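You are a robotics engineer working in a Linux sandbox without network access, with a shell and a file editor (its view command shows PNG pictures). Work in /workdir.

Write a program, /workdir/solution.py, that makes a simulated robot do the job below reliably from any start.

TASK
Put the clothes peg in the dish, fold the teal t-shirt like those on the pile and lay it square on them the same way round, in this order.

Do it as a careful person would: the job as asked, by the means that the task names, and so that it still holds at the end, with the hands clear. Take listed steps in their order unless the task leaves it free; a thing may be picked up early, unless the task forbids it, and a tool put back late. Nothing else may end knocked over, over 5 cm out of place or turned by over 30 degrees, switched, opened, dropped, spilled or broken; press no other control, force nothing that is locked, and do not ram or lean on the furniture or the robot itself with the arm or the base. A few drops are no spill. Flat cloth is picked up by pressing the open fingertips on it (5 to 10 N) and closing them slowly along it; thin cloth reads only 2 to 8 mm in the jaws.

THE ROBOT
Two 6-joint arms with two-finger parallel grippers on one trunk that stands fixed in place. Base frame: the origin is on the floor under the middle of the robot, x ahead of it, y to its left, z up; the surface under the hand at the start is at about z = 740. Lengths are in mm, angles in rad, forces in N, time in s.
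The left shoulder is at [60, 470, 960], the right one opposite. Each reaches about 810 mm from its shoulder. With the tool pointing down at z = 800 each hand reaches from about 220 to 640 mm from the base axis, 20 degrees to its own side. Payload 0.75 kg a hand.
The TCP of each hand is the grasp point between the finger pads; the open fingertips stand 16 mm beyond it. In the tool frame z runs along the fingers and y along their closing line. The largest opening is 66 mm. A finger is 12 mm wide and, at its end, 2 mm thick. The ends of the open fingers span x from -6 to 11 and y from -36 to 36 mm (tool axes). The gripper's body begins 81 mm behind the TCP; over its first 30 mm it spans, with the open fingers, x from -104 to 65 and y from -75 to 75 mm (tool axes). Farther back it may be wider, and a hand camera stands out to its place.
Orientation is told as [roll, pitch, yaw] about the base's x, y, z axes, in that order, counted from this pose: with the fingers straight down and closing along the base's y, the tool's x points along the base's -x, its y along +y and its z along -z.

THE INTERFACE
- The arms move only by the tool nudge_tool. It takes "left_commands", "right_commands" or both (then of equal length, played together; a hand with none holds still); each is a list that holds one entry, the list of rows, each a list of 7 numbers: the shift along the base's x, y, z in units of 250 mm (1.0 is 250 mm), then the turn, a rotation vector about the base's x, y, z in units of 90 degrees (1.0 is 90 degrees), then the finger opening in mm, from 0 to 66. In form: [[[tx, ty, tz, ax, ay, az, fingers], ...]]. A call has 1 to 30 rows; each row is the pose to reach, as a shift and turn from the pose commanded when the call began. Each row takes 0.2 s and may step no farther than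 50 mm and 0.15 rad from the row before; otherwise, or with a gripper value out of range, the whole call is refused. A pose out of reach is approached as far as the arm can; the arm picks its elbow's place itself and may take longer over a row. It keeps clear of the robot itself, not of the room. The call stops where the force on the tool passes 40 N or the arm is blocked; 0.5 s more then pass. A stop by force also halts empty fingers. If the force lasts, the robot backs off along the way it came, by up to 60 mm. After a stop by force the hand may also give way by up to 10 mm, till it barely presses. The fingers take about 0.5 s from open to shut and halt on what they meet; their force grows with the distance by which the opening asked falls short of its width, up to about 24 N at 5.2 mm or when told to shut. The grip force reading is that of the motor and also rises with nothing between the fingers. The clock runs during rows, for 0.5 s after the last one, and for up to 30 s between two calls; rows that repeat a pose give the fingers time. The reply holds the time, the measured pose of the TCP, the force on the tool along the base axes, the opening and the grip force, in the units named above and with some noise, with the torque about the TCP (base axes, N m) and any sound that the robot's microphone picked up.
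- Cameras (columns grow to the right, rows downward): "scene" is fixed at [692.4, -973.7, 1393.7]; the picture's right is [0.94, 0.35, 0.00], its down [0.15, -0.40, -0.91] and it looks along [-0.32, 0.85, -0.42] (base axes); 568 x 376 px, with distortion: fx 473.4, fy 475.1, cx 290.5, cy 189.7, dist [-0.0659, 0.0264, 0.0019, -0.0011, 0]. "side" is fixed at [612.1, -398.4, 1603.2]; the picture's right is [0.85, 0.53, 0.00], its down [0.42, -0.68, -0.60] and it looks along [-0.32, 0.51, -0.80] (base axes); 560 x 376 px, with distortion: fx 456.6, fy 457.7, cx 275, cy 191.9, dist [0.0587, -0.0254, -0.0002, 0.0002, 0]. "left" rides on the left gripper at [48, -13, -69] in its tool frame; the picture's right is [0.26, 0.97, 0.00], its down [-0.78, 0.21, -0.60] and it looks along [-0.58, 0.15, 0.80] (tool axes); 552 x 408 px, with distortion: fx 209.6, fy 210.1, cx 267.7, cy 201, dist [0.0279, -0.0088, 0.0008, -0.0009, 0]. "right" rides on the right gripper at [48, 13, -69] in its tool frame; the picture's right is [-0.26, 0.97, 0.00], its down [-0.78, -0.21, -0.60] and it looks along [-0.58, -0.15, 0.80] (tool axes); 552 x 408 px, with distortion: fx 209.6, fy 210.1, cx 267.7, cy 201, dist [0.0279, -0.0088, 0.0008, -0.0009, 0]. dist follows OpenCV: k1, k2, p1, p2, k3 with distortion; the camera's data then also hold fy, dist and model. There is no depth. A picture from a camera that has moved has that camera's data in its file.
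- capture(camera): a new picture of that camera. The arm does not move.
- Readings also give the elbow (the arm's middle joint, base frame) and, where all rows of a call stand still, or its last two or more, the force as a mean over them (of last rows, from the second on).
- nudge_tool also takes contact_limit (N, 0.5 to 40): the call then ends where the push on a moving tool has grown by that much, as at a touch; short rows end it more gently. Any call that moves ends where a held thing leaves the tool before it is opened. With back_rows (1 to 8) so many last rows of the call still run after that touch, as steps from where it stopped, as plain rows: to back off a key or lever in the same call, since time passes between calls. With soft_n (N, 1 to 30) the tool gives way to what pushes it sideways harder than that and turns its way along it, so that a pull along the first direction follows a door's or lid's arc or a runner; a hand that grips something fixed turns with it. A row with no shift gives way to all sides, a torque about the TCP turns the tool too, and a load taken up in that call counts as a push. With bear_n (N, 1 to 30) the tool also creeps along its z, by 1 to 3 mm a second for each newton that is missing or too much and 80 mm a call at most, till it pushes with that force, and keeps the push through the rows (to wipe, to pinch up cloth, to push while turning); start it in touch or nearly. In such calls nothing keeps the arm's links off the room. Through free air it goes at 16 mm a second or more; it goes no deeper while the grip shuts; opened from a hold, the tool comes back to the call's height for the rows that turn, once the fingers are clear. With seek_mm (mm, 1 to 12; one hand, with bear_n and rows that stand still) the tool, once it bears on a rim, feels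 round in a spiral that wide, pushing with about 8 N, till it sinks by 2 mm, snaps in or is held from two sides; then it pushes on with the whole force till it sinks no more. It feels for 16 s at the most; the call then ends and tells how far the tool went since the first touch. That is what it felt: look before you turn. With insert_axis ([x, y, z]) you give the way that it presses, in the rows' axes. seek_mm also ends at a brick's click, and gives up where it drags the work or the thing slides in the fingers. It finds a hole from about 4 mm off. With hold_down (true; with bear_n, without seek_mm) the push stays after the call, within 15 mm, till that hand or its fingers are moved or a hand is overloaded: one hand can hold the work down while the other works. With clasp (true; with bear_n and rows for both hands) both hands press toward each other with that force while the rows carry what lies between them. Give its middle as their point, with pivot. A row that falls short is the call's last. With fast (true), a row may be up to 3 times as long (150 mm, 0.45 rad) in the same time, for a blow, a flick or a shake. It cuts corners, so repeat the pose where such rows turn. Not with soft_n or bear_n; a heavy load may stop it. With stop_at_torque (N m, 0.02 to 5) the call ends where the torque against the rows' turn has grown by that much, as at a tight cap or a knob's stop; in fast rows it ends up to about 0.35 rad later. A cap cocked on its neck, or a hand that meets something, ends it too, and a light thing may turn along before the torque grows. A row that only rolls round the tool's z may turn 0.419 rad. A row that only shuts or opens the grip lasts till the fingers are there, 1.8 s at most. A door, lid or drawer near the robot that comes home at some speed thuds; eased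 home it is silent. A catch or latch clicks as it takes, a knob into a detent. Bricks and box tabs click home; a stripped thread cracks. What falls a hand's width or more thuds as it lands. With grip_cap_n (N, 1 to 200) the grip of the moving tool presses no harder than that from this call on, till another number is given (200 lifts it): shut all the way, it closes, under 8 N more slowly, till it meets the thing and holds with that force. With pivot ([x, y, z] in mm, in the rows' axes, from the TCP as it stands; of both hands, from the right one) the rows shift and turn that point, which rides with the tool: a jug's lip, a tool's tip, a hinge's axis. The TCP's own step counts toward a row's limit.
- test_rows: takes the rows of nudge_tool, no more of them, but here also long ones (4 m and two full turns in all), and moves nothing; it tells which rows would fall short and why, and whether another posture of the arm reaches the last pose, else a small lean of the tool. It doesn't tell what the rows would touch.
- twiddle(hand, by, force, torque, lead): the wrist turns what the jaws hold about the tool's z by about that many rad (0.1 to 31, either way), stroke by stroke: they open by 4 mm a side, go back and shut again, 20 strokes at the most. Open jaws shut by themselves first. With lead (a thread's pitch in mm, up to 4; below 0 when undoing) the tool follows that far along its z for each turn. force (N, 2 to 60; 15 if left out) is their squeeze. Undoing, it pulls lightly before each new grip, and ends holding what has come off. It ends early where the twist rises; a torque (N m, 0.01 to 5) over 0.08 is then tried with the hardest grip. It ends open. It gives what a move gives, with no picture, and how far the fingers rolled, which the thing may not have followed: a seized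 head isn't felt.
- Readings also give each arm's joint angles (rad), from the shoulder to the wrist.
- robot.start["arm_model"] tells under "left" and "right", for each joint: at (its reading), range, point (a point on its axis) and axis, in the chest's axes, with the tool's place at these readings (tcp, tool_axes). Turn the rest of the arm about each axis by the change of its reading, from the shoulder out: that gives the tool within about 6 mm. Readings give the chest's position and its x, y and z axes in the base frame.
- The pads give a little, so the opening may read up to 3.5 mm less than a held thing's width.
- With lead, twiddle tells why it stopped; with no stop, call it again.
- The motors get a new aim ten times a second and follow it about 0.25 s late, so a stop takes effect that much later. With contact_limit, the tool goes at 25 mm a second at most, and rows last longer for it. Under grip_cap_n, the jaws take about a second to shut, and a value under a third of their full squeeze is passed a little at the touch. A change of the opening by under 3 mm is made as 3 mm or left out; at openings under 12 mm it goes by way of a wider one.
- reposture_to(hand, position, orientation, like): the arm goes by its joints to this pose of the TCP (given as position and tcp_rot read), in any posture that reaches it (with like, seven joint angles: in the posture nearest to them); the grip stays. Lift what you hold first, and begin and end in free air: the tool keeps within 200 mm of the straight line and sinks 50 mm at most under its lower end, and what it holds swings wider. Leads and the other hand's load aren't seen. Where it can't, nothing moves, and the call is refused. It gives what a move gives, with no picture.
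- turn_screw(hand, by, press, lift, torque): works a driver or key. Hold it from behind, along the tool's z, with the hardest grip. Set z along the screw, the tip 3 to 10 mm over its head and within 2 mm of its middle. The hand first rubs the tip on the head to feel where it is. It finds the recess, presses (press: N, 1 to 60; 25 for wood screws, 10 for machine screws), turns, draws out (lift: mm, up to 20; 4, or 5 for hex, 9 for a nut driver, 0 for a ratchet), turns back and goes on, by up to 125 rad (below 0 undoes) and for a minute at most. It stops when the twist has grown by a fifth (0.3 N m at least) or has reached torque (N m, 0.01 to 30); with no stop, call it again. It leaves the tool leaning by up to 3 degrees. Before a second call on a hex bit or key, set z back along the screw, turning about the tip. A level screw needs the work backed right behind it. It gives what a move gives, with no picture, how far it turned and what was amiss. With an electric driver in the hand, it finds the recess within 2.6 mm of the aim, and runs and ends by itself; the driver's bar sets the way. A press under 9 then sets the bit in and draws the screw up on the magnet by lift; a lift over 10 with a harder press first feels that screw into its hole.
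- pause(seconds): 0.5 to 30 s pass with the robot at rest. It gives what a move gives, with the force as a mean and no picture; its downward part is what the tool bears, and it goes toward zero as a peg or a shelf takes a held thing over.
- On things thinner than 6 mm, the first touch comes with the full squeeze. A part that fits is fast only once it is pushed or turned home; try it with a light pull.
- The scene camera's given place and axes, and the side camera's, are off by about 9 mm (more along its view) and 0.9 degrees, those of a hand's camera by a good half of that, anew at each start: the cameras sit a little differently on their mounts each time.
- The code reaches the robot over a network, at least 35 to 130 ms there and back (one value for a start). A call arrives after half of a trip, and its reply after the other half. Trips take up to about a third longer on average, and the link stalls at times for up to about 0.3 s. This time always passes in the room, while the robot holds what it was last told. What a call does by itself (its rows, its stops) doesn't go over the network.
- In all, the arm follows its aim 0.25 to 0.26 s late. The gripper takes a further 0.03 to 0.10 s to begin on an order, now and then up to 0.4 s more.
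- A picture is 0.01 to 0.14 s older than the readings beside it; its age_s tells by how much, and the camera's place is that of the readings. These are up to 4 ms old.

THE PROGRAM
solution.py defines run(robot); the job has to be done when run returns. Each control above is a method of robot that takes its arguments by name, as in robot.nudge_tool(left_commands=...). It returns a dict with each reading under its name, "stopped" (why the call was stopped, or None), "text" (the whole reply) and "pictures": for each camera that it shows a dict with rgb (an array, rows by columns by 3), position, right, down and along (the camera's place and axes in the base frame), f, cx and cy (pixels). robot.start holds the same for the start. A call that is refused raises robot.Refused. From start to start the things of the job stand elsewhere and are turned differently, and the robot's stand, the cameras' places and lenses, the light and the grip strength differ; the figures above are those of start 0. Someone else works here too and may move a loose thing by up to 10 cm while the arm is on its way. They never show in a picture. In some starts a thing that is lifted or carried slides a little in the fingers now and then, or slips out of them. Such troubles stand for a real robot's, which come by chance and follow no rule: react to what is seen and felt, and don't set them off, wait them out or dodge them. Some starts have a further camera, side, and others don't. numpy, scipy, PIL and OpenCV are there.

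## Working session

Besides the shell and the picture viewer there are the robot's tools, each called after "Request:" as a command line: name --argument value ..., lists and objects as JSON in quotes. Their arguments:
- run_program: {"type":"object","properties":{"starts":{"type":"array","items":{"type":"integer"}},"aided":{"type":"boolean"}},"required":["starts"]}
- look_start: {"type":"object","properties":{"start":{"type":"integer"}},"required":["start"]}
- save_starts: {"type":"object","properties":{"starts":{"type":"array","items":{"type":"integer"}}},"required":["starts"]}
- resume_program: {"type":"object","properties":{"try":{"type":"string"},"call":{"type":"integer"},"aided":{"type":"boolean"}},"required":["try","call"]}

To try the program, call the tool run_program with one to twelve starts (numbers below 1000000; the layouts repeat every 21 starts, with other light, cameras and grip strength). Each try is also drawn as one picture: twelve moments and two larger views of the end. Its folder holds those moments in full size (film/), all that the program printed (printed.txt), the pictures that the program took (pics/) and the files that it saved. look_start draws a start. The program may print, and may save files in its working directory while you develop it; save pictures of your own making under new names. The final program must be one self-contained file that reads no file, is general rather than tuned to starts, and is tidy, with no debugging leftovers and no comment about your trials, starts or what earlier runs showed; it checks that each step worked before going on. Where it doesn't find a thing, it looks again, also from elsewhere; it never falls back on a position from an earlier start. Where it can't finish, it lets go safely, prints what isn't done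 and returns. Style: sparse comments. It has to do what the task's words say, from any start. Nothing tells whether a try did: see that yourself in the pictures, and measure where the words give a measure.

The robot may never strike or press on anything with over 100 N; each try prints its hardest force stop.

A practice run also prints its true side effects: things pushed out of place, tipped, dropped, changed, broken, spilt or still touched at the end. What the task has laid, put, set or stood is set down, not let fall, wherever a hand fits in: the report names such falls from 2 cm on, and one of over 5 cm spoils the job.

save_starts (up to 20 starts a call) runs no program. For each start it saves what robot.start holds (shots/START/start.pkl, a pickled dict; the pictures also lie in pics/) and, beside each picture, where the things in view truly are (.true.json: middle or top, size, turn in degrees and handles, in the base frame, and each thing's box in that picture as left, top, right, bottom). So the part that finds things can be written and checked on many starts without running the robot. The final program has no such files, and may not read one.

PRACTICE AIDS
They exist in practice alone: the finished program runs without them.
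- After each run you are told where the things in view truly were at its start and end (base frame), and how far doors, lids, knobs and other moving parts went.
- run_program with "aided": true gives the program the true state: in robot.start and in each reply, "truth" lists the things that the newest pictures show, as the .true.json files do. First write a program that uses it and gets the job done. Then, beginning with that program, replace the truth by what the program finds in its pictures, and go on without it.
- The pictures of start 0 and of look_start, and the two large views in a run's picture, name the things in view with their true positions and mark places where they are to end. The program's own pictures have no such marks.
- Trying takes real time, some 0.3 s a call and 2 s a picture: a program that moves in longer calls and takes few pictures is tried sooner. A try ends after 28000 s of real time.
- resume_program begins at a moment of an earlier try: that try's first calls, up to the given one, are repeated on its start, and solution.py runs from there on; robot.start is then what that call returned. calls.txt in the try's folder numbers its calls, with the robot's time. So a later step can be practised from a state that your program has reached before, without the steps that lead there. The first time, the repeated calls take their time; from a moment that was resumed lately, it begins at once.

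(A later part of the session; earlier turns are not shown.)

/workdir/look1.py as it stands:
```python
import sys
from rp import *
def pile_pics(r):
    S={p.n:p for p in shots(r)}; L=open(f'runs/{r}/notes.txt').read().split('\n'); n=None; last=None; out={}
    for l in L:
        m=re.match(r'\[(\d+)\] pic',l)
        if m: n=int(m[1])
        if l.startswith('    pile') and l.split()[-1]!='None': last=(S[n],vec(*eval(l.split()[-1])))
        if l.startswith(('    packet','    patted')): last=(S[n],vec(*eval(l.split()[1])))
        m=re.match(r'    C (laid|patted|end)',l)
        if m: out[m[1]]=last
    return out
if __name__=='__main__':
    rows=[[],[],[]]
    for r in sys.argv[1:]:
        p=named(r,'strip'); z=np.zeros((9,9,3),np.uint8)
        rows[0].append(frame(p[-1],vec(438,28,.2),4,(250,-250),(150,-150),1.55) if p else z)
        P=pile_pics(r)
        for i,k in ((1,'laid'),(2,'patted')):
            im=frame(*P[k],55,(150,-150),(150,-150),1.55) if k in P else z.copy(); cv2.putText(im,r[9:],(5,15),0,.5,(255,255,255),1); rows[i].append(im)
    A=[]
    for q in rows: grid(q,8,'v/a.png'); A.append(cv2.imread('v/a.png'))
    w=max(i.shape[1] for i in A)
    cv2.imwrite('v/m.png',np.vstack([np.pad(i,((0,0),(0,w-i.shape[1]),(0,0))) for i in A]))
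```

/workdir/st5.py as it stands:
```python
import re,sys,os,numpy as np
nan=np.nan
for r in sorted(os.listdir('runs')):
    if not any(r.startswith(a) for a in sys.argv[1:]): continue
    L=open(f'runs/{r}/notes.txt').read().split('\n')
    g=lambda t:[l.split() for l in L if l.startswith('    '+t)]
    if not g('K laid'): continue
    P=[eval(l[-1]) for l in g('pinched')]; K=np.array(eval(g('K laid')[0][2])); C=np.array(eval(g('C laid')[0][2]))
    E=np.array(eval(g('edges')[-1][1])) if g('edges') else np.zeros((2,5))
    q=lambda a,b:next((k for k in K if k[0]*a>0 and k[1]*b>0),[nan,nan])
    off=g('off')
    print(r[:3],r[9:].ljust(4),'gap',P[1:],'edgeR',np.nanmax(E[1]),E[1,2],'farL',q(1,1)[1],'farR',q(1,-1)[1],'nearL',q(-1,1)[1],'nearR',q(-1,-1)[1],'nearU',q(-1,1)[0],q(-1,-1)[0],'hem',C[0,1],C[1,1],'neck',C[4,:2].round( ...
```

```bash
cd /workdir; for r in 138 110; do echo == $r; sed -n '1,/^    shirt /p' runs/026_start$r/notes.txt | grep -vE "^    look|pic (left|right)|survey|see<|    shirt|File|\^\^|~~" | sed -E 's/ t=[0-9]+//; s/<put_peg_in_dish//' | cut -c1-165; done; grep -h "^    peg " runs/026_start{127,142,130,143,145,52}/notes.txt | cut -c9-120
```

```text
== 138
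[1] park<sight_peg |r 332,-328,986 lag=-2,-2,-6 F=6,3,2 gap=66.0
[2] sight_peg |l 271,-111,828 lag=1,-8,7 F=-7,10,2 gap=66.0
    peg left [263,-136,0.92] [270,-145,0.92] 0.86 [2.2,2.2] [[272,-132,748,0.91,0]]
[4] pick_peg |l 271,-140,759 lag=-1,-5,3 F=-1,3,2 gap=40.1
[5] press<pick_peg |l 273,-142,754 lag=-2,-4,-14 F=-9,23,21 gap=37.7
[6] pick_peg |l 273,-142,754 lag=-2,-3,-9 F=-5,16,16 gap=37.9
[7] pick_peg |l 279,-144,754 lag=-8,-1,-8 F=1,-1,9 gap=13.2
[8] pick_peg |l 269,-135,761 lag=1,-10,24 F=2,-2,-5 gap=13.0
[9] deliver_peg |l 434,304,795 lag=7,0,-0 F=-6,1,1 gap=13.0
[10] see_dish<deliver_peg |l 581,461,889 lag=6,4,1 F=-10,0,-1 gap=13.0
    dish [502,462,-1.54] [496,462,-1.64] [495,462,-1.58]
[12] deliver_peg |l 494,468,787 lag=1,-1,-5 F=1,-0,2 gap=13.0
[13] press<set_peg |l 493,467,756 lag=2,-1,-4 F=-0,0,2 gap=13.0
[14] press<set_peg |l 493,467,751 lag=2,-1,-5 F=-0,0,2 gap=13.0
[15] press<set_peg |l 493,467,750 lag=2,-1,-9 F=-4,0,11 gap=13.0
[16] set_peg<deliver_peg |l 495,467,749 lag=0,-0,-8 F=-3,-1,8 gap=27.1
[17] set_peg<deliver_peg |l 494,467,821 lag=8,-1,9 F=0,0,-4 gap=27.4
[18] sight_peg |l 492,484,830 lag=2,-0,5 F=8,0,-2 gap=66.0
    peg left [494,463,1.57] None 0.16 None [[486,464,753,1.57,0]]
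[20] sight_peg |l 487,531,846 lag=7,2,9 F=-1,-1,-4 gap=66.0
    peg left [494,463,1.57] None 0.14 None [[486,464,753,1.57,0]]
[22] sight_peg |l 487,440,857 lag=6,-1,8 F=3,0,-4 gap=66.0
    peg left [494,463,1.57] [485,464,1.57] 0.45 [1.54,2.4] [[486,464,753,1.57,0]]
[24] pick_peg |l 484,462,770 lag=0,2,-8 F=-1,-0,12 gap=40.6
[25] press<pick_peg |l 489,463,771 lag=0,0,0 F=-0,1,0 gap=53.3 stopped in row 3 (left hand): the force on the tool passed its limit at 52 N (the readings are from af
[26] press<pick_peg |l 490,463,767 lag=-1,-1,-3 F=1,0,2 gap=39.6
[27] press<pick_peg |l 491,463,762 lag=-2,-1,-3 F=0,-1,3 gap=39.6
[28] press<pick_peg |l 490,463,757 lag=-1,-1,-4 F=1,1,2 gap=39.6
[29] pick_peg |l 489,463,757 lag=0,-1,1 F=2,0,-1 gap=39.1
[30] pick_peg |l 487,463,757 lag=2,-0,2 F=-0,-0,-0 gap=13.0
[31] pick_peg |l 481,463,775 lag=8,-0,10 F=0,0,-4 gap=13.0
[32] deliver_peg |l 327,466,796 lag=0,0,0 F=2,0,0 gap=3.1 stopped in row 5 (left hand): the held thing left the tool; the commanded pose is now the measured one
[33] set_down |l 329,466,778 lag=0,0,0 F=0,1,-3 gap=3.1 stopped in row 2 (left hand): the force on the tool changed by as much as was asked; the commanded pose now l
[34] let_go<set_down |l 327,465,844 lag=2,1,4 F=-1,0,-4 gap=30.2
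[35] sight_peg |l 334,485,840 lag=-6,2,-5 F=2,-1,3 gap=66.0
    peg left [327,467,1.56] [399,441,1.57] 0.81 [1.32,2.2] [[379,469,789,1.55,180]]
[37] sight_peg |l 397,464,834 lag=3,-3,1 F=-6,1,0 gap=66.0
    peg left [399,441,1.57] [381,448,1.57] 1.02 [3.1,4.0] [[379,469,789,1.55,180]]
[39] pick_peg |l 390,450,774 lag=-8,-2,-12 F=-5,2,30 gap=41.0
[40] press<pick_peg |l 390,450,775 lag=0,0,0 F=-3,-1,10 gap=41.0 stopped in row 2 (left hand): the force on the tool passed its limit at 56 N (the readings are from 
[41] pick_peg |l 389,450,777 lag=1,0,3 F=-1,-0,0 gap=40.1
[42] pick_peg |l 388,450,777 lag=2,0,3 F=-1,-0,3 gap=13.0
[43] pick_peg |l 388,450,779 lag=2,0,6 F=0,-1,-3 gap=13.0
[44] deliver_peg |l 330,444,793 lag=-4,-1,2 F=5,1,-4 gap=13.0
[45] see_dish<deliver_peg |l 578,460,884 lag=2,2,6 F=-9,0,-1 gap=13.0
    dish [495,462,-1.58] [484,462,-1.54] [488,461,-1.57]
[47] deliver_peg |l 492,465,783 lag=-4,-2,-1 F=1,-0,2 gap=13.0
[48] press<set_peg |l 492,465,777 lag=-4,-2,-1 F=2,0,3 gap=13.0
[49] press<set_peg |l 491,465,772 lag=-4,-2,-0 F=1,1,3 gap=13.0
[50] press<set_peg |l 492,465,769 lag=-4,-2,-2 F=1,0,6 gap=13.0
[51] set_peg<deliver_peg |l 491,465,766 lag=-4,-2,0 F=2,-0,3 gap=26.9
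[52] set_peg<deliver_peg |l 490,465,816 lag=4,-2,14 F=-2,0,-4 gap=26.9
[53] sight_peg |l 486,482,822 lag=4,0,13 F=-0,-0,-4 gap=66.0
    peg left [490,463,1.58] [495,482,1.52] 0.31 [1.82,2.7] [[491,484,765,1.57,165]]
[55] rise<overview |l 490,482,895 lag=0,0,15 F=1,-0,-3 gap=66.0
[56] overview<see |l 519,101,1018 lag=-5,-3,11 F=-2,1,-0 gap=66.0
== 110
[1] sight_peg |r 330,-160,847 lag=2,2,-12 F=0,1,3 gap=66.0
    peg right [352,-158,3.1] [334,-157,3.2] 1.01 [-1.34,-1.34] [[334,-154,748,3.2,0]]
[3] pick_peg |r 335,-160,771 lag=-1,4,-9 F=2,0,3 gap=39.6
[4] press<pick_peg |r 334,-160,740 lag=-0,3,-10 F=1,1,11 gap=39.9
[5] pick_peg |r 334,-160,740 lag=-0,3,-5 F=3,2,1 gap=39.6
[6] pick_peg |r 333,-162,740 lag=1,5,-5 F=3,2,3 gap=12.9
[7] pick_peg |r 329,-167,781 lag=5,10,4 F=-1,-1,-4 gap=12.9
[8] relay_peg |r 321,-150,780 lag=3,8,-5 F=-3,-5,2 gap=12.9
[9] press<set_peg |r 323,-147,741 lag=1,5,-8 F=-0,-2,4 gap=12.9
[10] press<set_peg |r 324,-146,740 lag=0,4,-11 F=-2,-4,11 gap=12.9
[11] set_peg<relay_peg |r 326,-145,740 lag=-2,3,-11 F=0,-2,8 gap=27.1
[12] set_peg<relay_peg |r 324,-147,825 lag=4,9,5 F=-1,-1,-4 gap=27.4
[13] rise<park |r 324,-145,865 lag=4,8,5 F=-0,-1,-4 gap=27.4
[14] park<sight_peg |r 330,-331,983 lag=0,1,-3 F=4,2,-0 gap=66.0
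[15] sight_peg |l 317,-123,828 lag=-0,-6,7 F=-5,10,0 gap=66.0
    peg left [325,-148,1.98] [337,-164,5.1] 0.38 [-1.77,-0.87] [[323,-147,748,1.97,0]]
[17] sight_peg |l 327,-141,830 lag=3,-4,5 F=-3,6,2 gap=66.0
    peg left [337,-164,5.1] [341,-172,5.1] 0.34 [-2.4,-3.3] [[323,-147,748,1.97,0]]
    Traceback (most recent call last):
    step()
    floor = self.pick_peg(hand, peg) if stayed else None
    arms, R = self.arms, self.peg_grip(hand, peg)
    return level_grip(hand, peg, ahead + wrap(peg[2] - ahead, PI))
    raise Trouble(f"the {hand} hand cannot reach [{p[0]:.0f}, {p[1]:.0f}]")
<run_path>.Trouble: the left hand cannot reach [341, -172]

[19] rise<park |l 326,-139,843 lag=3,-7,27 F=0,-1,-4 gap=66.0
[20] park<clear_hands |l 331,327,979 lag=-1,3,1 F=5,-3,1 gap=66.0
    C end [[-117,-180,2.0],[-111,-513,2.0],[236,-593,3.0],[228,-89,3.0],[320,-339,2.0]] 748 [66,66] [[357,435,-1.00],[355,437,-4.0]]
    K end [[-111,-513],[236,-593],[228,-89],[-117,-180]] [117,-343] 1.00
left [308,-140,5.3] [309,-148,5.3] 0.62 [-2.5,-2.5] [[304,-147,748,5.3,0]]
left [495,461,-1.56] [489,456,4.7] 0.43 [-1.83,-2.7] [[486,462,753,4.7,0]]
left [302,-108,6.0] [317,-109,6.0] 0.70 [-1.44,-1.44] [[314,-108,748,6.0,0]]
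left [540,462,-1.55] [540,461,4.7] 0.32 [-2.6,-3.5] [[542,465,753,4.7,0]]
right [336,-114,3.2] [330,-114,3.3] 1.20 [-2.5,-2.5] [[334,-112,748,3.3,0]]
left [308,-149,1.96] [310,-144,1.96] 0.44 [2.8,3.7] [[311,-153,748,1.97,0]]
left [544,459,1.56] [547,458,1.57] 0.18 [1.78,2.7] [[546,456,753,1.55,0]]
right [396,-156,1.52] [389,-155,1.52] 0.81 [1.44,1.44] [[385,-154,748,1.52,0]]
left [313,-140,1.98] [314,-121,1.96] 0.47 [1.48,2.4] [[312,-140,748,1.95,0]]
left [544,459,1.57] [548,439,1.57] 0.18 [1.96,2.9] [[546,453,753,1.57,0]]
right [307,-235,1.26] [302,-233,1.26] 0.55 [1.87,1.87] [[297,-236,748,1.27,0]]
left [312,-141,1.98] [311,-154,1.94] 0.44 [3.0,3.9] [[316,-148,748,1.97,0]]
left [538,459,1.57] [537,457,1.62] 0.21 [1.76,2.7] [[539,456,753,1.61,0]]
right [304,-220,2.9] [294,-220,2.9] 0.83 [0.98,0.98] [[293,-223,748,2.9,0]]
left [313,-153,1.97] [311,-152,1.96] 0.50 [1.97,2.9] [[311,-156,748,1.95,0]]
left [543,461,1.57] None 0.17 None [[538,456,753,1.59,0]]
left [543,461,1.57] None 0.17 None [[538,456,753,1.59,0]]
left [543,461,1.57] [537,456,1.60] 0.56 [1.32,2.2] [[538,456,753,1.59,0]]
left [533,461,1.59] [537,462,1.62] 0.22 [1.82,2.7] [[537,463,753,1.59,0]]
```

```bash
cd /workdir; python3 st5.py 026 | sed 's/\.0 / /g; s/, /,/g'; grep -h "stopped" runs/026_*/notes.txt | grep -v "held thing" | cut -c1-170; grep -c patted runs/026_*/notes.txt | tr '\n' ' '; rm -f v/m.png; python3 look1.py $(cd runs; ls -d 026_* | grep -v 110)
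```

```text
026 127  gap [[3.5,3.6],[6.8,6.6]] edgeR 90 90 farL 114 farR -65 nearL 83 nearR -83 nearU -102 -99 hem 30 -28 neck [100.  32.] 1.40 0.10 56
026 130  gap [[4.0,4.0],[6.8,6.7]] edgeR 97 94 farL 102 farR -92 nearL 89 nearR -86 nearU -96 -108 hem 24 -41 neck [103.   7.] 0.84 -1.02 60
026 138  gap [[3.8,3.4],[7.2,6.2]] edgeR 87 82 farL 84 farR -90 nearL 76 nearR -83 nearU -93 -97 hem 12 -54 neck [103. -10.] 5.3 0.47 56
026 142  gap [[3.4,3.2],[6.9,6.2]] edgeR 86 84 farL 102 farR -75 nearL 85 nearR -85 nearU -108 -108 hem 43 -18 neck [108  15] 1.44 -0.23 57
026 143  gap [[3.7,3.3],[7.0,5.9]] edgeR 95 89 farL 94 farR -98 nearL 86 nearR -86 nearU -107 -116 hem 10 -77 neck [107.  -9.] 0.18 -4.1 68
026 145  gap [[3.4,3.4],[6.2,6.2]] edgeR 83 83 farL 108 farR -91 nearL 81 nearR -80 nearU -98 -106 hem 42 -47 neck [111.  -0.] 2.2 -3.9 60
026 52   gap [[3.4,3.0],[6.8,5.3]] edgeR 89 88 farL 103 farR -74 nearL 85 nearR -88 nearU -110 -102 hem 24 -45 neck [98.  3.] 0.47 -0.95 61
[25] press<pick_peg t=34 |l 489,463,771 lag=0,0,0 F=-0,1,0 gap=53.3 stopped in row 3 (left hand): the force on the tool passed its limit at 52 N (the readings are from af
[33] set_down<put_peg_in_dish t=44 |l 329,466,778 lag=0,0,0 F=0,1,-3 gap=3.1 stopped in row 2 (left hand): the force on the tool changed by as much as was asked; the comm
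[40] press<pick_peg t=52 |l 390,450,775 lag=0,0,0 F=-3,-1,10 gap=41.0 stopped in row 2 (left hand): the force on the tool passed its limit at 56 N (the readings are from 
runs/026_start110/notes.txt:0 runs/026_start127/notes.txt:0 runs/026_start130/notes.txt:0 runs/026_start138/notes.txt:0 runs/026_start142/notes.txt:0 runs/026_start143/notes.txt:2 runs/026_start145/notes.txt:0 runs/026_start52/notes.txt:0 
```

View /workdir/v/m.png

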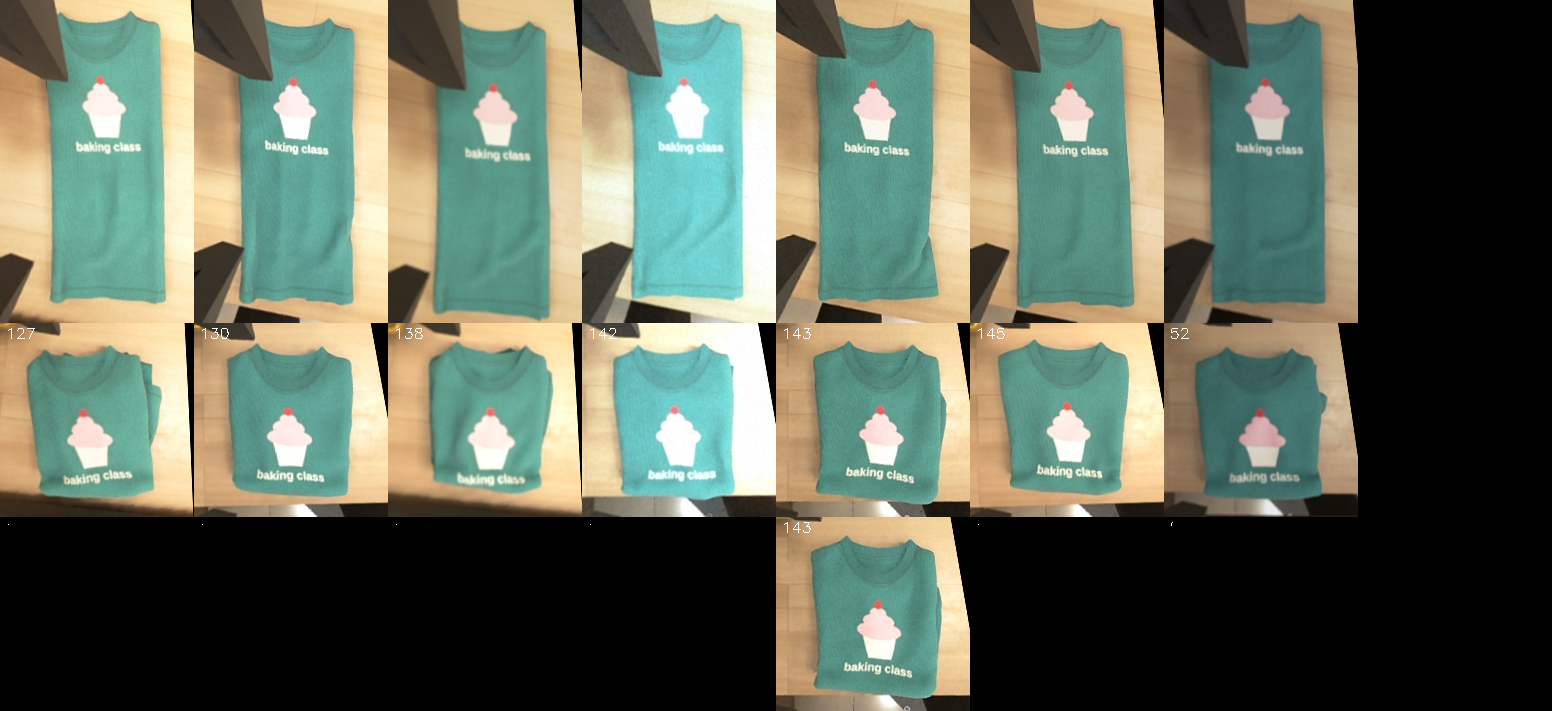

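```bash
cd /workdir && ls && wc -l c_*.py && cat build.py && ls runs | tail -12
```

```text
__pycache__
base.py
build.py
c_arm.py
c_arm_v18.bak
c_arm_v21.bak
c_geo.py
c_job.py
c_job_v16.bak
c_job_v18.bak
c_job_v21.bak
c_vis.py
c_vis2.py
crop.py
dev.py
exp7.py
exp8.py
exp9.py
geo.py
gt.py
lib.py
look1.py
map.npy
mk.py
mont.py
pegs.pkl
per.py
pg.py
pg2.py
pg3.py
pg4.py
pg5.py
pg6.py
pg7.py
pics
psh.sh
rp.py
runs
shots
solution.py
st1.py
st2.py
st3.py
st4.py
st5.py
st6.py
st7.py
start0
sum.sh
t1.py
t10.py
t11.py
t2.py
t3.py
t4.py
t5.py
t6.py
t7.py
t8.py
t9.py
tv.py
v
vis.py
x1.py
  275 c_arm.py
   67 c_geo.py
  523 c_job.py
  259 c_vis.py
  106 c_vis2.py
 1230 total
import sys,re
src=''.join(open(f).read() for f in ('c_geo.py','c_vis.py','c_vis2.py','c_arm.py','c_job.py'))
if len(sys.argv)>1:
    src=''.join(l for l in src.splitlines(True) if not l.rstrip().endswith('# dev'))
    assert 'dev.' not in src
else:
    src=src.replace('import cv2\n','import sys; sys.path.insert(0,"/workdir"); import dev  # dev\nimport cv2\n',1)
open('solution.py','w').write(src); compile(src,'s','exec'); print(len(src.splitlines()),'lines')
025_start24
025_start29
025_start30
025_start34
026_start110
026_start127
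026_start130
026_start138
026_start142
026_start143
026_start145
026_start52
```

```bash
cd /workdir && cat c_job.py
```

```text
# --------------------------------------------------------------------- job

SHOULDER_AT = vec(612, 178, 0.3)
STRIP_AT = vec(438, 28, 0.2)
FOLD = 208.0
HALF = 88.0
PUFF = 14.0
NEAREST = 332.0
YAWS = np.arange(-0.5, 0.51, 0.1)


def fixed_pictures(robot):
    pics = []
    for camera in ("scene", "side"):
        if camera == "scene" or "side" in robot.start["pictures"]:
            pics.append(Picture(robot.capture(camera=camera)["pictures"][camera]))
            dev.N[0] += 1  # dev
    return pics


def across(hand, pose, lean):
    """Tool axes for a hand that reaches in from its own side of a thing."""
    return tool(pose[2] - SIDE[hand] * PI / 2, lean)


class Job:
    def __init__(self, robot):
        self.robot, self.arms = robot, Arms(robot)
        self.peg = self.dish = self.shirt = self.strip = self.pile = None
        self.grip = self.emblem = self.pile_emblem = self.home = self.bare = None
        self.stacked = False

    def survey(self):
        arms = self.arms
        pics = [arms.picture(p, name) if name in HANDS else Picture(p)
                for name, p in self.robot.start["pictures"].items()]
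        self.peg = find_peg(next(p for p in pics if p.hand == "right"), vec(380, -150), 260)
        for spot in (vec(380, 420), vec(450, 120), vec(560, 420), None):
            self.shirt = search(pics, "teal", SHIRT, 2, YAWS)
            self.pile = None if self.shirt is None else search(pics, "teal", PILE, 25, YAWS, [(self.shirt, SHIRT)])
            self.dish = search(pics, "dish", DISH, 20, np.arange(0, PI, 0.2))
            dev.note("survey", self.shirt, self.pile, self.dish, self.peg)  # dev
            if self.pile is not None and self.dish is not None:
                return
            if spot is not None:
                arms.park("right")
                pics.append(arms.overview("left", at(spot, 0), 0, 0, 380))
        raise Trouble("the shirt, the pile or the dish is not to be seen")

    # ---- the peg

    def locate_peg(self, near):
        """Looks near a point first, then all over the table."""
        spots = [vec(330, -170), vec(480, -220), vec(340, 100), vec(560, 80), vec(360, 330), vec(560, 400)]
        for spot in ([] if near is None else [near]) + spots:
            hand = "left" if spot[1] > -40 else "right"
            self.arms.park(other(hand))
            pic = self.arms.overview(hand, at(spot, 0), 0, 0, 350)
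            peg = find_peg(pic, spot, 260)
            if peg is not None:
                return peg

    def sight_peg(self, hand, peg, trust):
        """A close look from over where the peg should be; gives the picture and the peg's pose, or None."""
        arms, R = self.arms, self.peg_grip(hand, peg)
        arms.park(other(hand))
        arms.rise(hand, 90)
        for back, height in ((20, 95), (70, 115), (-25, 125)):
            arms.go(hand, (at(peg, height) - back * heading(yaw_of(R)), R, OPEN))
            pic = arms.look(hand)
            seen = find_peg(pic, peg, 130, trust)
            dev.note("peg", hand, peg, seen, pic.score, getattr(pic, "odds", None), dev.true_peg())  # dev
            if seen is not None:
                break
        return pic, seen

    def peg_grip(self, hand, peg):
        ahead = 0.0 if hand == "right" else bearing(hand, at(peg, 0))
        return level_grip(hand, peg, ahead + wrap(peg[2] - ahead, PI))

    def peg_hand(self, peg):
        def awkwardness(hand):
            try:
                return abs(heading(peg[2]) @ self.peg_grip(hand, peg)[:, 1])
            except Trouble:
                return 2

        return "left" if awkwardness("left") <= max(0.2, awkwardness("right")) else "right"

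    def pick_peg(self, hand, peg):
        """Gives the height at which the fingertips met the table under it, or None."""
        arms, R = self.arms, self.peg_grip(hand, peg)
        arms.go(hand, (at(peg, 55), R, 40), (at(peg, 22), R, 40), step=25)
        arms.press({hand: 0}, 5)
        floor = arms.tip(hand)[2] - TABLE
        arms.shift({hand: (0, 0, 5)})
        arms.go(hand, *[(None, None, g) for g in (28, 20, 12, 4, 4)])
        self.grip = local((*arms.tip(hand)[:2], yaw_of(R)), peg)[0], PI * (np.cos(peg[2] - yaw_of(R)) < 0)
        if arms.go(hand, (at(arms.aim(hand), 45), None, 4), step=25) and arms.gap(hand) > 8:
            return floor
        arms.shift({hand: (0, 0, 0)}, 40)

    def under_hand(self, hand):
        """The pose of the peg as the hand took it."""
        (ahead, flip), yaw = self.grip, yaw_of(self.arms.axes(hand))
        return vec(*(self.arms.tip(hand) + ahead * heading(yaw))[:2], yaw + flip)

    def set_peg(self, hand, height):
        arms = self.arms
        arms.press({hand: height}, 5)
        arms.go(hand, (None, None, 20), (None, None, 27), (None, None, 27))
        # The arm draws back a little as it starts to rise.
        out = arms.aim(hand) + 6 * heading(bearing(hand, arms.aim(hand)))
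        arms.go(hand, (at(out, 22), None, None), (at(out, 90), None, None), step=30)

    def relay_peg(self, floor):
        """The right hand cannot reach the dish, so it sets the peg down for the left one."""
        spot = place(self.shirt, 70, -232)
        spot[0] = max(spot[0], 285)
        yaw, now = bearing("left", spot), yaw_of(self.arms.axes("right"))
        if self.arms.go("right", (at(spot, 35), tool(now + wrap(yaw - now, PI)), None), step=30):
            self.set_peg("right", floor)

    def see_dish(self):
        """Finds the dish from beside it, where the held peg does not hide it."""
        for height in (150, 150, 260, 150, 260, 150):
            dish = vec(*self.dish[:2], wrap(self.dish[2] + PI / 2, PI) - PI / 2)
            if not self.arms.go("left", (place(dish, 0, 85, height), tool(dish[2]), None), step=35):
                return None
            pics = [self.arms.look("left")]
            rough = search(pics, "dish", DISH, 20, np.arange(-PI, 0, 0.1))
            seen = None if rough is None else fit(pics[0], "dish", DISH, [5, 30], rough, 15)
            dev.note("dish", dish, rough, seen)  # dev
            if rough is None:
                rough = search(pics + fixed_pictures(self.robot), "dish", DISH, 20, np.arange(-PI, 0, 0.1))
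            self.dish = next(d for d in (seen, rough, dish) if d is not None)
            if seen is not None and height < 200 and np.linalg.norm(seen[:2] - dish[:2]) < 35:
                return seen
        raise Trouble("the dish is not to be seen")

    def deliver_peg(self, floor):
        arms, R = self.arms, self.arms.axes("left")
        way = unit(at(self.dish, 0) - at(arms.tip("left"), 0))
        if arms.go("left", (at(self.dish, 55) - 170 * way, None, None), step=35) and self.see_dish() is not None:
            R = turn(0, 0, self.dish[2] - yaw_of(R)) @ R
            spot = place(self.dish, -self.grip[0], 0)
            if arms.go("left", (at(spot, 100), R, None), (at(spot, 42), R, None), step=25):
                self.set_peg("left", floor + 5)

    def put_peg_in_dish(self):
        peg = self.locate_peg(None) if self.peg is None else self.peg
        for attempt in range(16):
            if peg is None:
                raise Trouble("the peg is nowhere to be seen")
            hand = self.peg_hand(peg)
            pic, seen = self.sight_peg(hand, peg, 0.9 if attempt else 0)
            if seen is None:
                seen = self.locate_peg(peg)
                # Glare in the dish can hide a peg that was let go there and lies nowhere else.
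                if seen is None and self.in_dish(peg):
                    return
                peg = seen
                continue
            if self.in_dish(seen) and pic.sample(pic.dish, patch(seen, vec(-46, 46), vec(0), 12)).min() > 0.5:
                return
            stayed = np.linalg.norm(seen[:2] - peg[:2]) < 35 and abs(wrap(seen[2] - peg[2])) < 0.4
            peg = seen
            floor = self.pick_peg(hand, peg) if stayed else None
            if floor is not None:
                (self.deliver_peg if hand == "left" else self.relay_peg)(floor)
                self.set_down()
                peg = self.under_hand(hand)
        raise Trouble("the peg would not go into the dish")

    def in_dish(self, peg):
        return (np.abs(local(self.dish, peg)) < (42, 26)).all()

    # ---- the shirt

    def see(self, name, outline, heights, guess, beside, *view):
        """Looks down on the shirt or the pile, again if it isn't where it was; gives the picture and its pose."""
        self.arms.park("right")
        for attempt in range(4):
            pic = self.arms.overview("left", place(guess, *outline.mean(0), heights[-1]) + (15 * attempt, 0, 0), *view)
            pics = [pic] + (fixed_pictures(self.robot) if attempt else [])
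            rough = search(pics, "teal", outline, np.mean(heights), YAWS, [beside] if beside else [])
            seen = None if rough is None else fit(pic, "teal", outline, heights, rough)
            dev.note(name, guess, rough, seen)  # dev
            if seen is not None and np.linalg.norm(seen[:2] - guess[:2]) < 45:
                return pic, seen
            guess = next(pose for pose in (seen, rough, guess) if pose is not None)
        raise Trouble(f"the {name} is not to be seen")

    def take_cloth(self, plans, height=3.0, thickness=2.6, width=48.0):
        """Each plan looks and gives (point, axes), or None. A hand that holds too few layers tries again."""
        arms, held, grips = self.arms, {}, {}
        for attempt in range(4):
            grips = {h: grips.get(h) or plan(attempt) for h, plan in plans.items() if h not in held}
            if None in grips.values():
                if not held and attempt == 0:
                    return None
                continue
            touched = arms.pinch(grips, height, width)
            held.update({h: p for h, p in touched.items() if arms.gap(h) > (thickness if attempt < 2 else 1.5)})
            missed = [h for h in grips if h not in held]
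            dev.note("pinched", held, missed, [arms.gap(h) for h in HANDS])  # dev
            if not missed:
                return held
            grips = {h: grips[h] for h in missed if arms.holds(h)}
            arms.move({h: [(at(p, height + 13), None, None)] for h, p in touched.items()}, 20)
            arms.smooth(missed, height, width)
        raise Trouble("the cloth could not be pinched up")

    def shirt_plan(self, hand, u, v):
        def plan(attempt):
            p = place(self.shirt, u, v)
            R = level_grip(hand, p, self.shirt[2])
            for height in (105, 150):
                self.arms.rise(hand, 80)
                self.arms.go(hand, (at(p, height) - 15 * heading(self.shirt[2]), R, OPEN))
                seen = fit(self.arms.look(hand), "teal", SHIRT, [3], self.shirt, 25, (p, 90 + height))
                dev.note("shirt at", hand, p, seen if seen is None else (place(seen, u, v), seen[2]))  # dev
                if seen is not None:
                    return place(seen, u, v), level_grip(hand, place(seen, u, v), self.shirt[2])
            return (p, R) if attempt else None
        return plan

    def take_shirt(self):
        """Slides the shirt to where both hands reach its left side and holds it by shoulder and hem."""
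        arms = self.arms
        for _ in range(3):
            pic, self.shirt = self.see("shirt", SHIRT, [3], self.shirt, (self.pile, PILE), PI / 2, -0.25, 380)
            self.emblem = Emblem(pic, self.shirt, (170, 370), 4)
            held = self.take_cloth({"left": self.shirt_plan("left", 400, HALF), "right": self.shirt_plan("right", 60, -120)})
            if held:
                break
        else:
            raise Trouble("the shirt's edges are not to be seen")
        swing = SHOULDER_AT[2] - self.shirt[2]
        slide = at(SHOULDER_AT, 0) - held["left"]
        arms.move({h: [(at(held["left"] + f * slide + turn(0, 0, f * swing) @ (held[h] - held["left"]) * 0.98, 14),
                        turn(0, 0, f * swing) @ arms.axes(h), None) for f in (0, 0.5, 1)] for h in HANDS}, 30)
        arms.let_go(["right"])
        self.shirt = vec(*place(SHOULDER_AT, -400, -HALF)[:2], SHOULDER_AT[2])
        plans = {"right": self.shirt_plan("right", 32, HALF)}
        if not arms.holds("left"):
            arms.let_go(["left"])
            plans["left"] = self.shirt_plan("left", 400, HALF)
        if not self.take_cloth(plans):
            raise Trouble("the shirt's hem is not to be seen")

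    def check_hold(self):
        if self.arms.last["stopped"] or not all(map(self.arms.holds, HANDS)):
            raise Trouble("the shirt slipped from the fingers or the arms were stopped")

    def lay_strip(self):
        """Hangs the shirt from its left fold line and lays it to and fro, so that both sides end underneath."""
        arms = self.arms
        span = np.clip(np.linalg.norm((arms.tip("left") - arms.tip("right"))[:2]), 355, 380)
        dev.note("span", span)  # dev

        def lay(*points, step):
            arms.move({h: [(place(STRIP_AT, SIDE[h] * span / 2, v, z + 0.05 * min(z, 170) * (h == "left")),
                            tool(STRIP_AT[2]), None) for v, z in points] for h in HANDS}, step)
            self.check_hold()

        lay((70, 80), (70, 250), (72, 365), step=35)
        lay((72, 329), (-102, 173), step=25)
        lay((-68, 163), (8, 68), (67, 14), step=25)
        arms.let_go(HANDS)

    def see_strip(self):
        """Finds the strip by its print; tells whether it is about as wide as the pile wherever that shows."""
        self.arms.park("right")
        self.strip, widths = None, []
        for shift in (0, -50, 50):
            pic = self.arms.overview("left", place(STRIP_AT, 0, shift), PI / 2, -0.25, 410, 0.26)
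            guess = vec(*place(STRIP_AT, -216, 0)[:2], STRIP_AT[2])
            seen = self.emblem.locate(pic, guess, at(STRIP_AT, 0), PUFF, 60 if shift else 30)
            dev.note("strip", guess, seen, pic.score)  # dev
            if seen is not None:
                edges = [[edge_of(pic, seen, u, side) for side in (1, -1)] for u in (40, 130, 216, 300, 380)]
                self.strip, widths = seen, [sum(pair) for pair in edges if None not in pair]
                dev.note("edges", np.array(edges, float).T)  # dev
            if len(widths) > 1:
                break
        if self.strip is None:
            raise Trouble("the shirt's print is not to be seen")
        dev.snap(self.robot, "strip")  # dev
        return not widths or (np.median(widths) > 155 and max(widths) < 218)

    def fold_sides(self):
        def again(hand, u):
            p = place(self.strip, u, HALF - 8)
            return lambda attempt: (p, level_grip(hand, p, self.strip[2]))

        self.take_shirt()
        for attempt in range(3):
            if attempt:
                self.take_cloth({"left": again("left", 400), "right": again("right", 32)}, 7)
            self.lay_strip()
            if self.see_strip():
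                return
        raise Trouble("the shirt's sides would not stay tucked under")

    # ---- the pile

    def see_pile(self):
        beside = None if self.stacked else (self.strip, STRIP)
        heights = [8, 54 if self.stacked else 30]
        pic, self.pile = self.see("pile", PILE, heights, self.pile, beside, 1.45, -0.25, 390, 0.27)
        return pic

    def push_pile(self, goal, looked_again):
        """Slides the pile sideways with both open fingers against its lowest shirt."""
        arms, start = self.arms, self.pile
        side = np.sign(start[1] - goal[1])

        def facing(yaw, lean):
            return tool(yaw - side * PI / 2, lean)

        # On the left, the hand first leans in to keep clear of the wall.
        arms.rise("left", 150)
        arms.go("left", (place(start, 0, side * 30, 190), facing(start[2], -0.2 * side), OPEN),
                (place(start, 0, side * 95, 150), None, None), (place(start, 0, side * 112, 100), None, None))
        pic = arms.look("left")
        seen = None if self.stacked else self.pile_emblem.locate(pic, start, at(start, 0), PILE_HEIGHT, 25)
        start = start if seen is None else vec(*seen[:2], start[2])
        edge = edge_of(pic, start, 0, side, 6)
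        dev.note("edge", self.pile, seen, edge)  # dev
        found = edge is not None and 60 < edge < 125 and (self.stacked or seen is not None)
        if not (found or looked_again):
            return
        if self.home is None:
            self.home = start
        behind = place(start, 0, side * (119 if edge is None else np.clip(edge, 75, 115) + 30))
        arms.go("left", (at(behind, 70), None, None), (at(behind, 16), None, None), step=25)
        arms.press({"left": 0}, 4)
        floor = np.clip(arms.tip("left")[2] - TABLE, -8, 4)

        # The pile moves straight away from the line of the two fingers.
        yaw = np.clip(1.4 * side * (goal[0] - start[0]) / max(abs(goal[1] - start[1]), 150), -0.12, 0.12)
        way = place((*goal[:2], yaw), 0, side * 100) - behind
        length = np.linalg.norm(way)
        arms.go("left", (at(behind + 16 * unit(way), floor + 5), facing(yaw, 0.15), None), step=16)
        for far in np.linspace(0, length, int(length / 40) + 2)[1:]:
            high = arms.tip("left")[2] - TABLE - floor - 4.5
            if high > 4:
                arms.go("left", (arms.tip("left") - 12 * unit(way), None, None))
                arms.shift({"left": (0, 0, -high - 1)})
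            height = arms.aim("left")[2] - TABLE + 3 * (high < -2 or arms.last["left_ft_force"][2] > 6)
            if not arms.go("left", (at(behind + far * unit(way), height), None, None), step=16, contact_limit=22):
                break
        tip = at(arms.tip("left"), 0)
        arms.go("left", (at(tip - 30 * unit(way), 25), None, None), (at(tip - 30 * unit(way), 150), None, None))
        self.pile = vec(*(tip + 100 * unit(way))[:2], yaw)
        dev.corners(self, "pushed")  # dev

    def move_pile(self, goal, within):
        """Pushes the pile till it is seen at its goal; gives that picture."""
        for attempt in range(5):
            self.push_pile(goal, attempt > 0)
            pic = self.see_pile()
            if -35 < self.pile[1] - goal[1] < within and abs(self.pile[2]) < 0.3:
                return pic
        raise Trouble("the pile would not slide into place")

    def sight_landing(self):
        """The pile's pose as the two hands see it from where they are to let go, or None."""
        arms, seen = self.arms, []
        for hand in HANDS:
            arms.rise(hand, 150)
            arms.go(hand, (place(self.pile, -70, SIDE[hand] * 90, PILE_HEIGHT + 80), across(hand, self.pile, 0.4), OPEN))
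            pic = arms.look(hand)
            seen.append(self.pile_emblem.locate(pic, self.pile, place(self.pile, -90, SIDE[hand] * 70), PILE_HEIGHT, 25))
            dev.note("landing", hand, self.pile, seen[-1], pic.score)  # dev
            arms.go(hand, (place(self.strip, FOLD, SIDE[hand] * 180, 150), across(hand, self.strip, 0.4), OPEN))
        seen = [pose for pose in seen if pose is not None]
        return np.mean(seen, 0) if seen else None

    def bring_pile(self):
        """The right hand cannot reach the pile, so the left one slides it up to the strip."""
        pic = self.see_pile()
        self.pile_emblem = Emblem(pic, self.pile, (-104, 60), PILE_HEIGHT)
        x = max(self.pile[0], NEAREST)
        y = next(y for y in range(150, 900, 2) if local(self.strip, (x + 100, y - 94))[1] > 116)
        for _ in range(3):
            pic = self.move_pile(vec(x, y), 20)
            self.bare = self.pile, extent(pic, self.pile, 30)
            dev.note("bare", self.bare)  # dev
            landing = self.sight_landing()
            if landing is not None:
                return landing
            self.see_pile()
        raise Trouble("the pile's print is not to be seen")

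    def take_middle(self):
        """Pinches both edges of the strip's middle; gives the points and how far each lies off the fold line."""
        arms, views = self.arms, {}

        def middle_plan(hand):
            def plan(attempt):
                side, R = SIDE[hand], across(hand, self.strip, 0.4)
                for v, height in ((95, 68), (115, 120)):
                    arms.rise(hand, 80)
                    arms.go(hand, (place(self.strip, FOLD, side * v, height), R, OPEN))
                    pic = arms.look(hand)
                    views[hand] = seen = self.emblem.locate(pic, self.strip, place(self.strip, FOLD, side * 70), PUFF)
                    edge = None if seen is None else edge_of(pic, seen, FOLD, side)
                    dev.note("middle", hand, seen, pic.score, edge)  # dev
                    if edge is not None:
                        return place(seen, FOLD, side * (edge - 26 - 3 * attempt)), R
            return plan

        for _ in range(3):
            held = self.take_cloth({h: middle_plan(h) for h in HANDS}, 7, 4.25, 60)
            if held:
                return held, {h: local(views[h], held[h])[0] - FOLD for h in HANDS}
            self.see_strip()
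        raise Trouble("the strip's edges are not to be seen")

    def draw_over_pile(self, landing, held, along):
        """Lifts the strip by its middle and draws both halves over the pile's far edge."""
        arms, half = self.arms, np.linalg.norm(held["left"] - held["right"]) / 2
        dev.note("off", along, half)  # dev
        self.fold = held, along, half, landing  # dev
        dev.save(self, "pinched")  # dev

        # The collar half tends to swing left, so the way over the pile is turned a little to the right.
        track = landing - (0, 0, 0.03)

        # Hands that lean inward keep the tucked sides from springing open.
        def lean(h, ease=0.0):
            return 1.1 - 0.1 * SIDE[h] - 0.6 * ease

        def over(h, u, z, ease=0.0):
            return place(track, u + along[h], SIDE[h] * half, z), across(h, track, lean(h, ease)), None

        arms.move({h: [(at(held[h], 90), None, None), (at(held[h], 180), across(h, self.strip, lean(h)), None),
                       (at(held[h], 260), None, None), (at((held[h] + over(h, 175, 0)[0]) / 2, 260), None, None),
                       over(h, 175, 255)] for h in HANDS}, 40)
        self.check_hold()
        way = [(160, 240), (145, 221), (110, 202), (65, 177), (20, 148), (-23, 118, 0.25), (-59, 91, 0.6),
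               (-90, 66, 1), (-93, 60, 1)]
        arms.follow({h: [over(h, *w) for w in way] for h in HANDS})
        self.check_hold()
        arms.let_go(HANDS)
        self.stacked = True
        arms.move({h: [(place(track, 0, SIDE[h] * 200, 200), None, OPEN)] for h in HANDS})

    def overhang(self):
        """How far the cloth stands out beyond the bare pile: [[near, right], [far, left]]."""
        pose, bare = self.bare
        self.pile = pose
        pic = self.see_pile()
        top = self.emblem.locate(pic, vec(*place(pose, -330, 0)[:2], pose[2]), at(pose, 0), 62, 25)
        dev.note("packet", pose, None if top is None else (local(pose, place(top, 330, 0)), top[2] - pose[2]), pic.score, extent(pic, pose, 45) - bare, self.pile)  # dev
        if top is None:
            raise Trouble("the shirt does not lie collar up on the pile")
        return (extent(pic, pose, 45) - bare) * [[-1], [1]]

    def pat(self, side):
        """Pushes in what overhangs the pile at one shoulder."""
        arms, pose = self.arms, self.bare[0]
        R = tool(pose[2] - side * PI / 2)
        arms.go("left", *[(place(pose, 50, side * v, z), R, OPEN) for v, z in ((145, 150), (150, 40))])
        arms.follow({"left": [(place(pose, 50, side * v, 30), None, None) for v in (140, 101)]}, 15)
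        arms.go("left", *[(place(pose, 50, side * v, z), None, None) for v, z in ((125, 35), (130, 150))])

    def square_up(self):
        out = self.overhang()
        dev.corners(self, "laid")  # dev
        dev.save(self, "laid")  # dev
        if out[:, 1].max() > 18:
            self.pat(1 if out[1, 1] > out[0, 1] else -1)
            out = self.overhang()
            dev.corners(self, "patted")  # dev
        if out.max() > 30:
            raise Trouble("the shirt does not lie square on the pile")

    def fold_onto_pile(self):
        self.draw_over_pile(self.bring_pile(), *self.take_middle())
        self.square_up()

    def set_down(self):
        """Lowers and lets go whatever a step that failed has left in the hands."""
        arms, hands = self.arms, list(filter(self.arms.holds, HANDS))
        if hands:
            arms.move({h: [(at(arms.aim(h), 5), None, None)] for h in hands}, 20, contact_limit=18)
            arms.let_go(hands)

    def return_pile(self):
        if self.home is not None:
            self.arms.park("right")
            self.move_pile(vec(max(self.home[0], NEAREST), self.home[1]), 35)

    def clear_hands(self):
        for hand in HANDS:
            self.arms.park(hand)


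def done(what, step):
    try:
        step()
    except Exception as trouble:
        import traceback; dev.note(traceback.format_exc())  # dev
        print(f"Not done: {what} ({trouble}).")
        return False
    return True


def run(robot):
    job = Job(robot)
    steps = [("finding the things", job.survey), ("putting the peg in the dish", job.put_peg_in_dish),
             ("folding the shirt", job.fold_sides), ("laying it on the pile", job.fold_onto_pile)]
    while steps and done(", ".join(what for what, _ in steps), steps[0][1]):
        steps.pop(0)
    done("letting go", job.set_down)
    done("sliding the pile back", job.return_pile)
    done("clearing the hands", job.clear_hands)
    dev.corners(job, "end")  # dev
```

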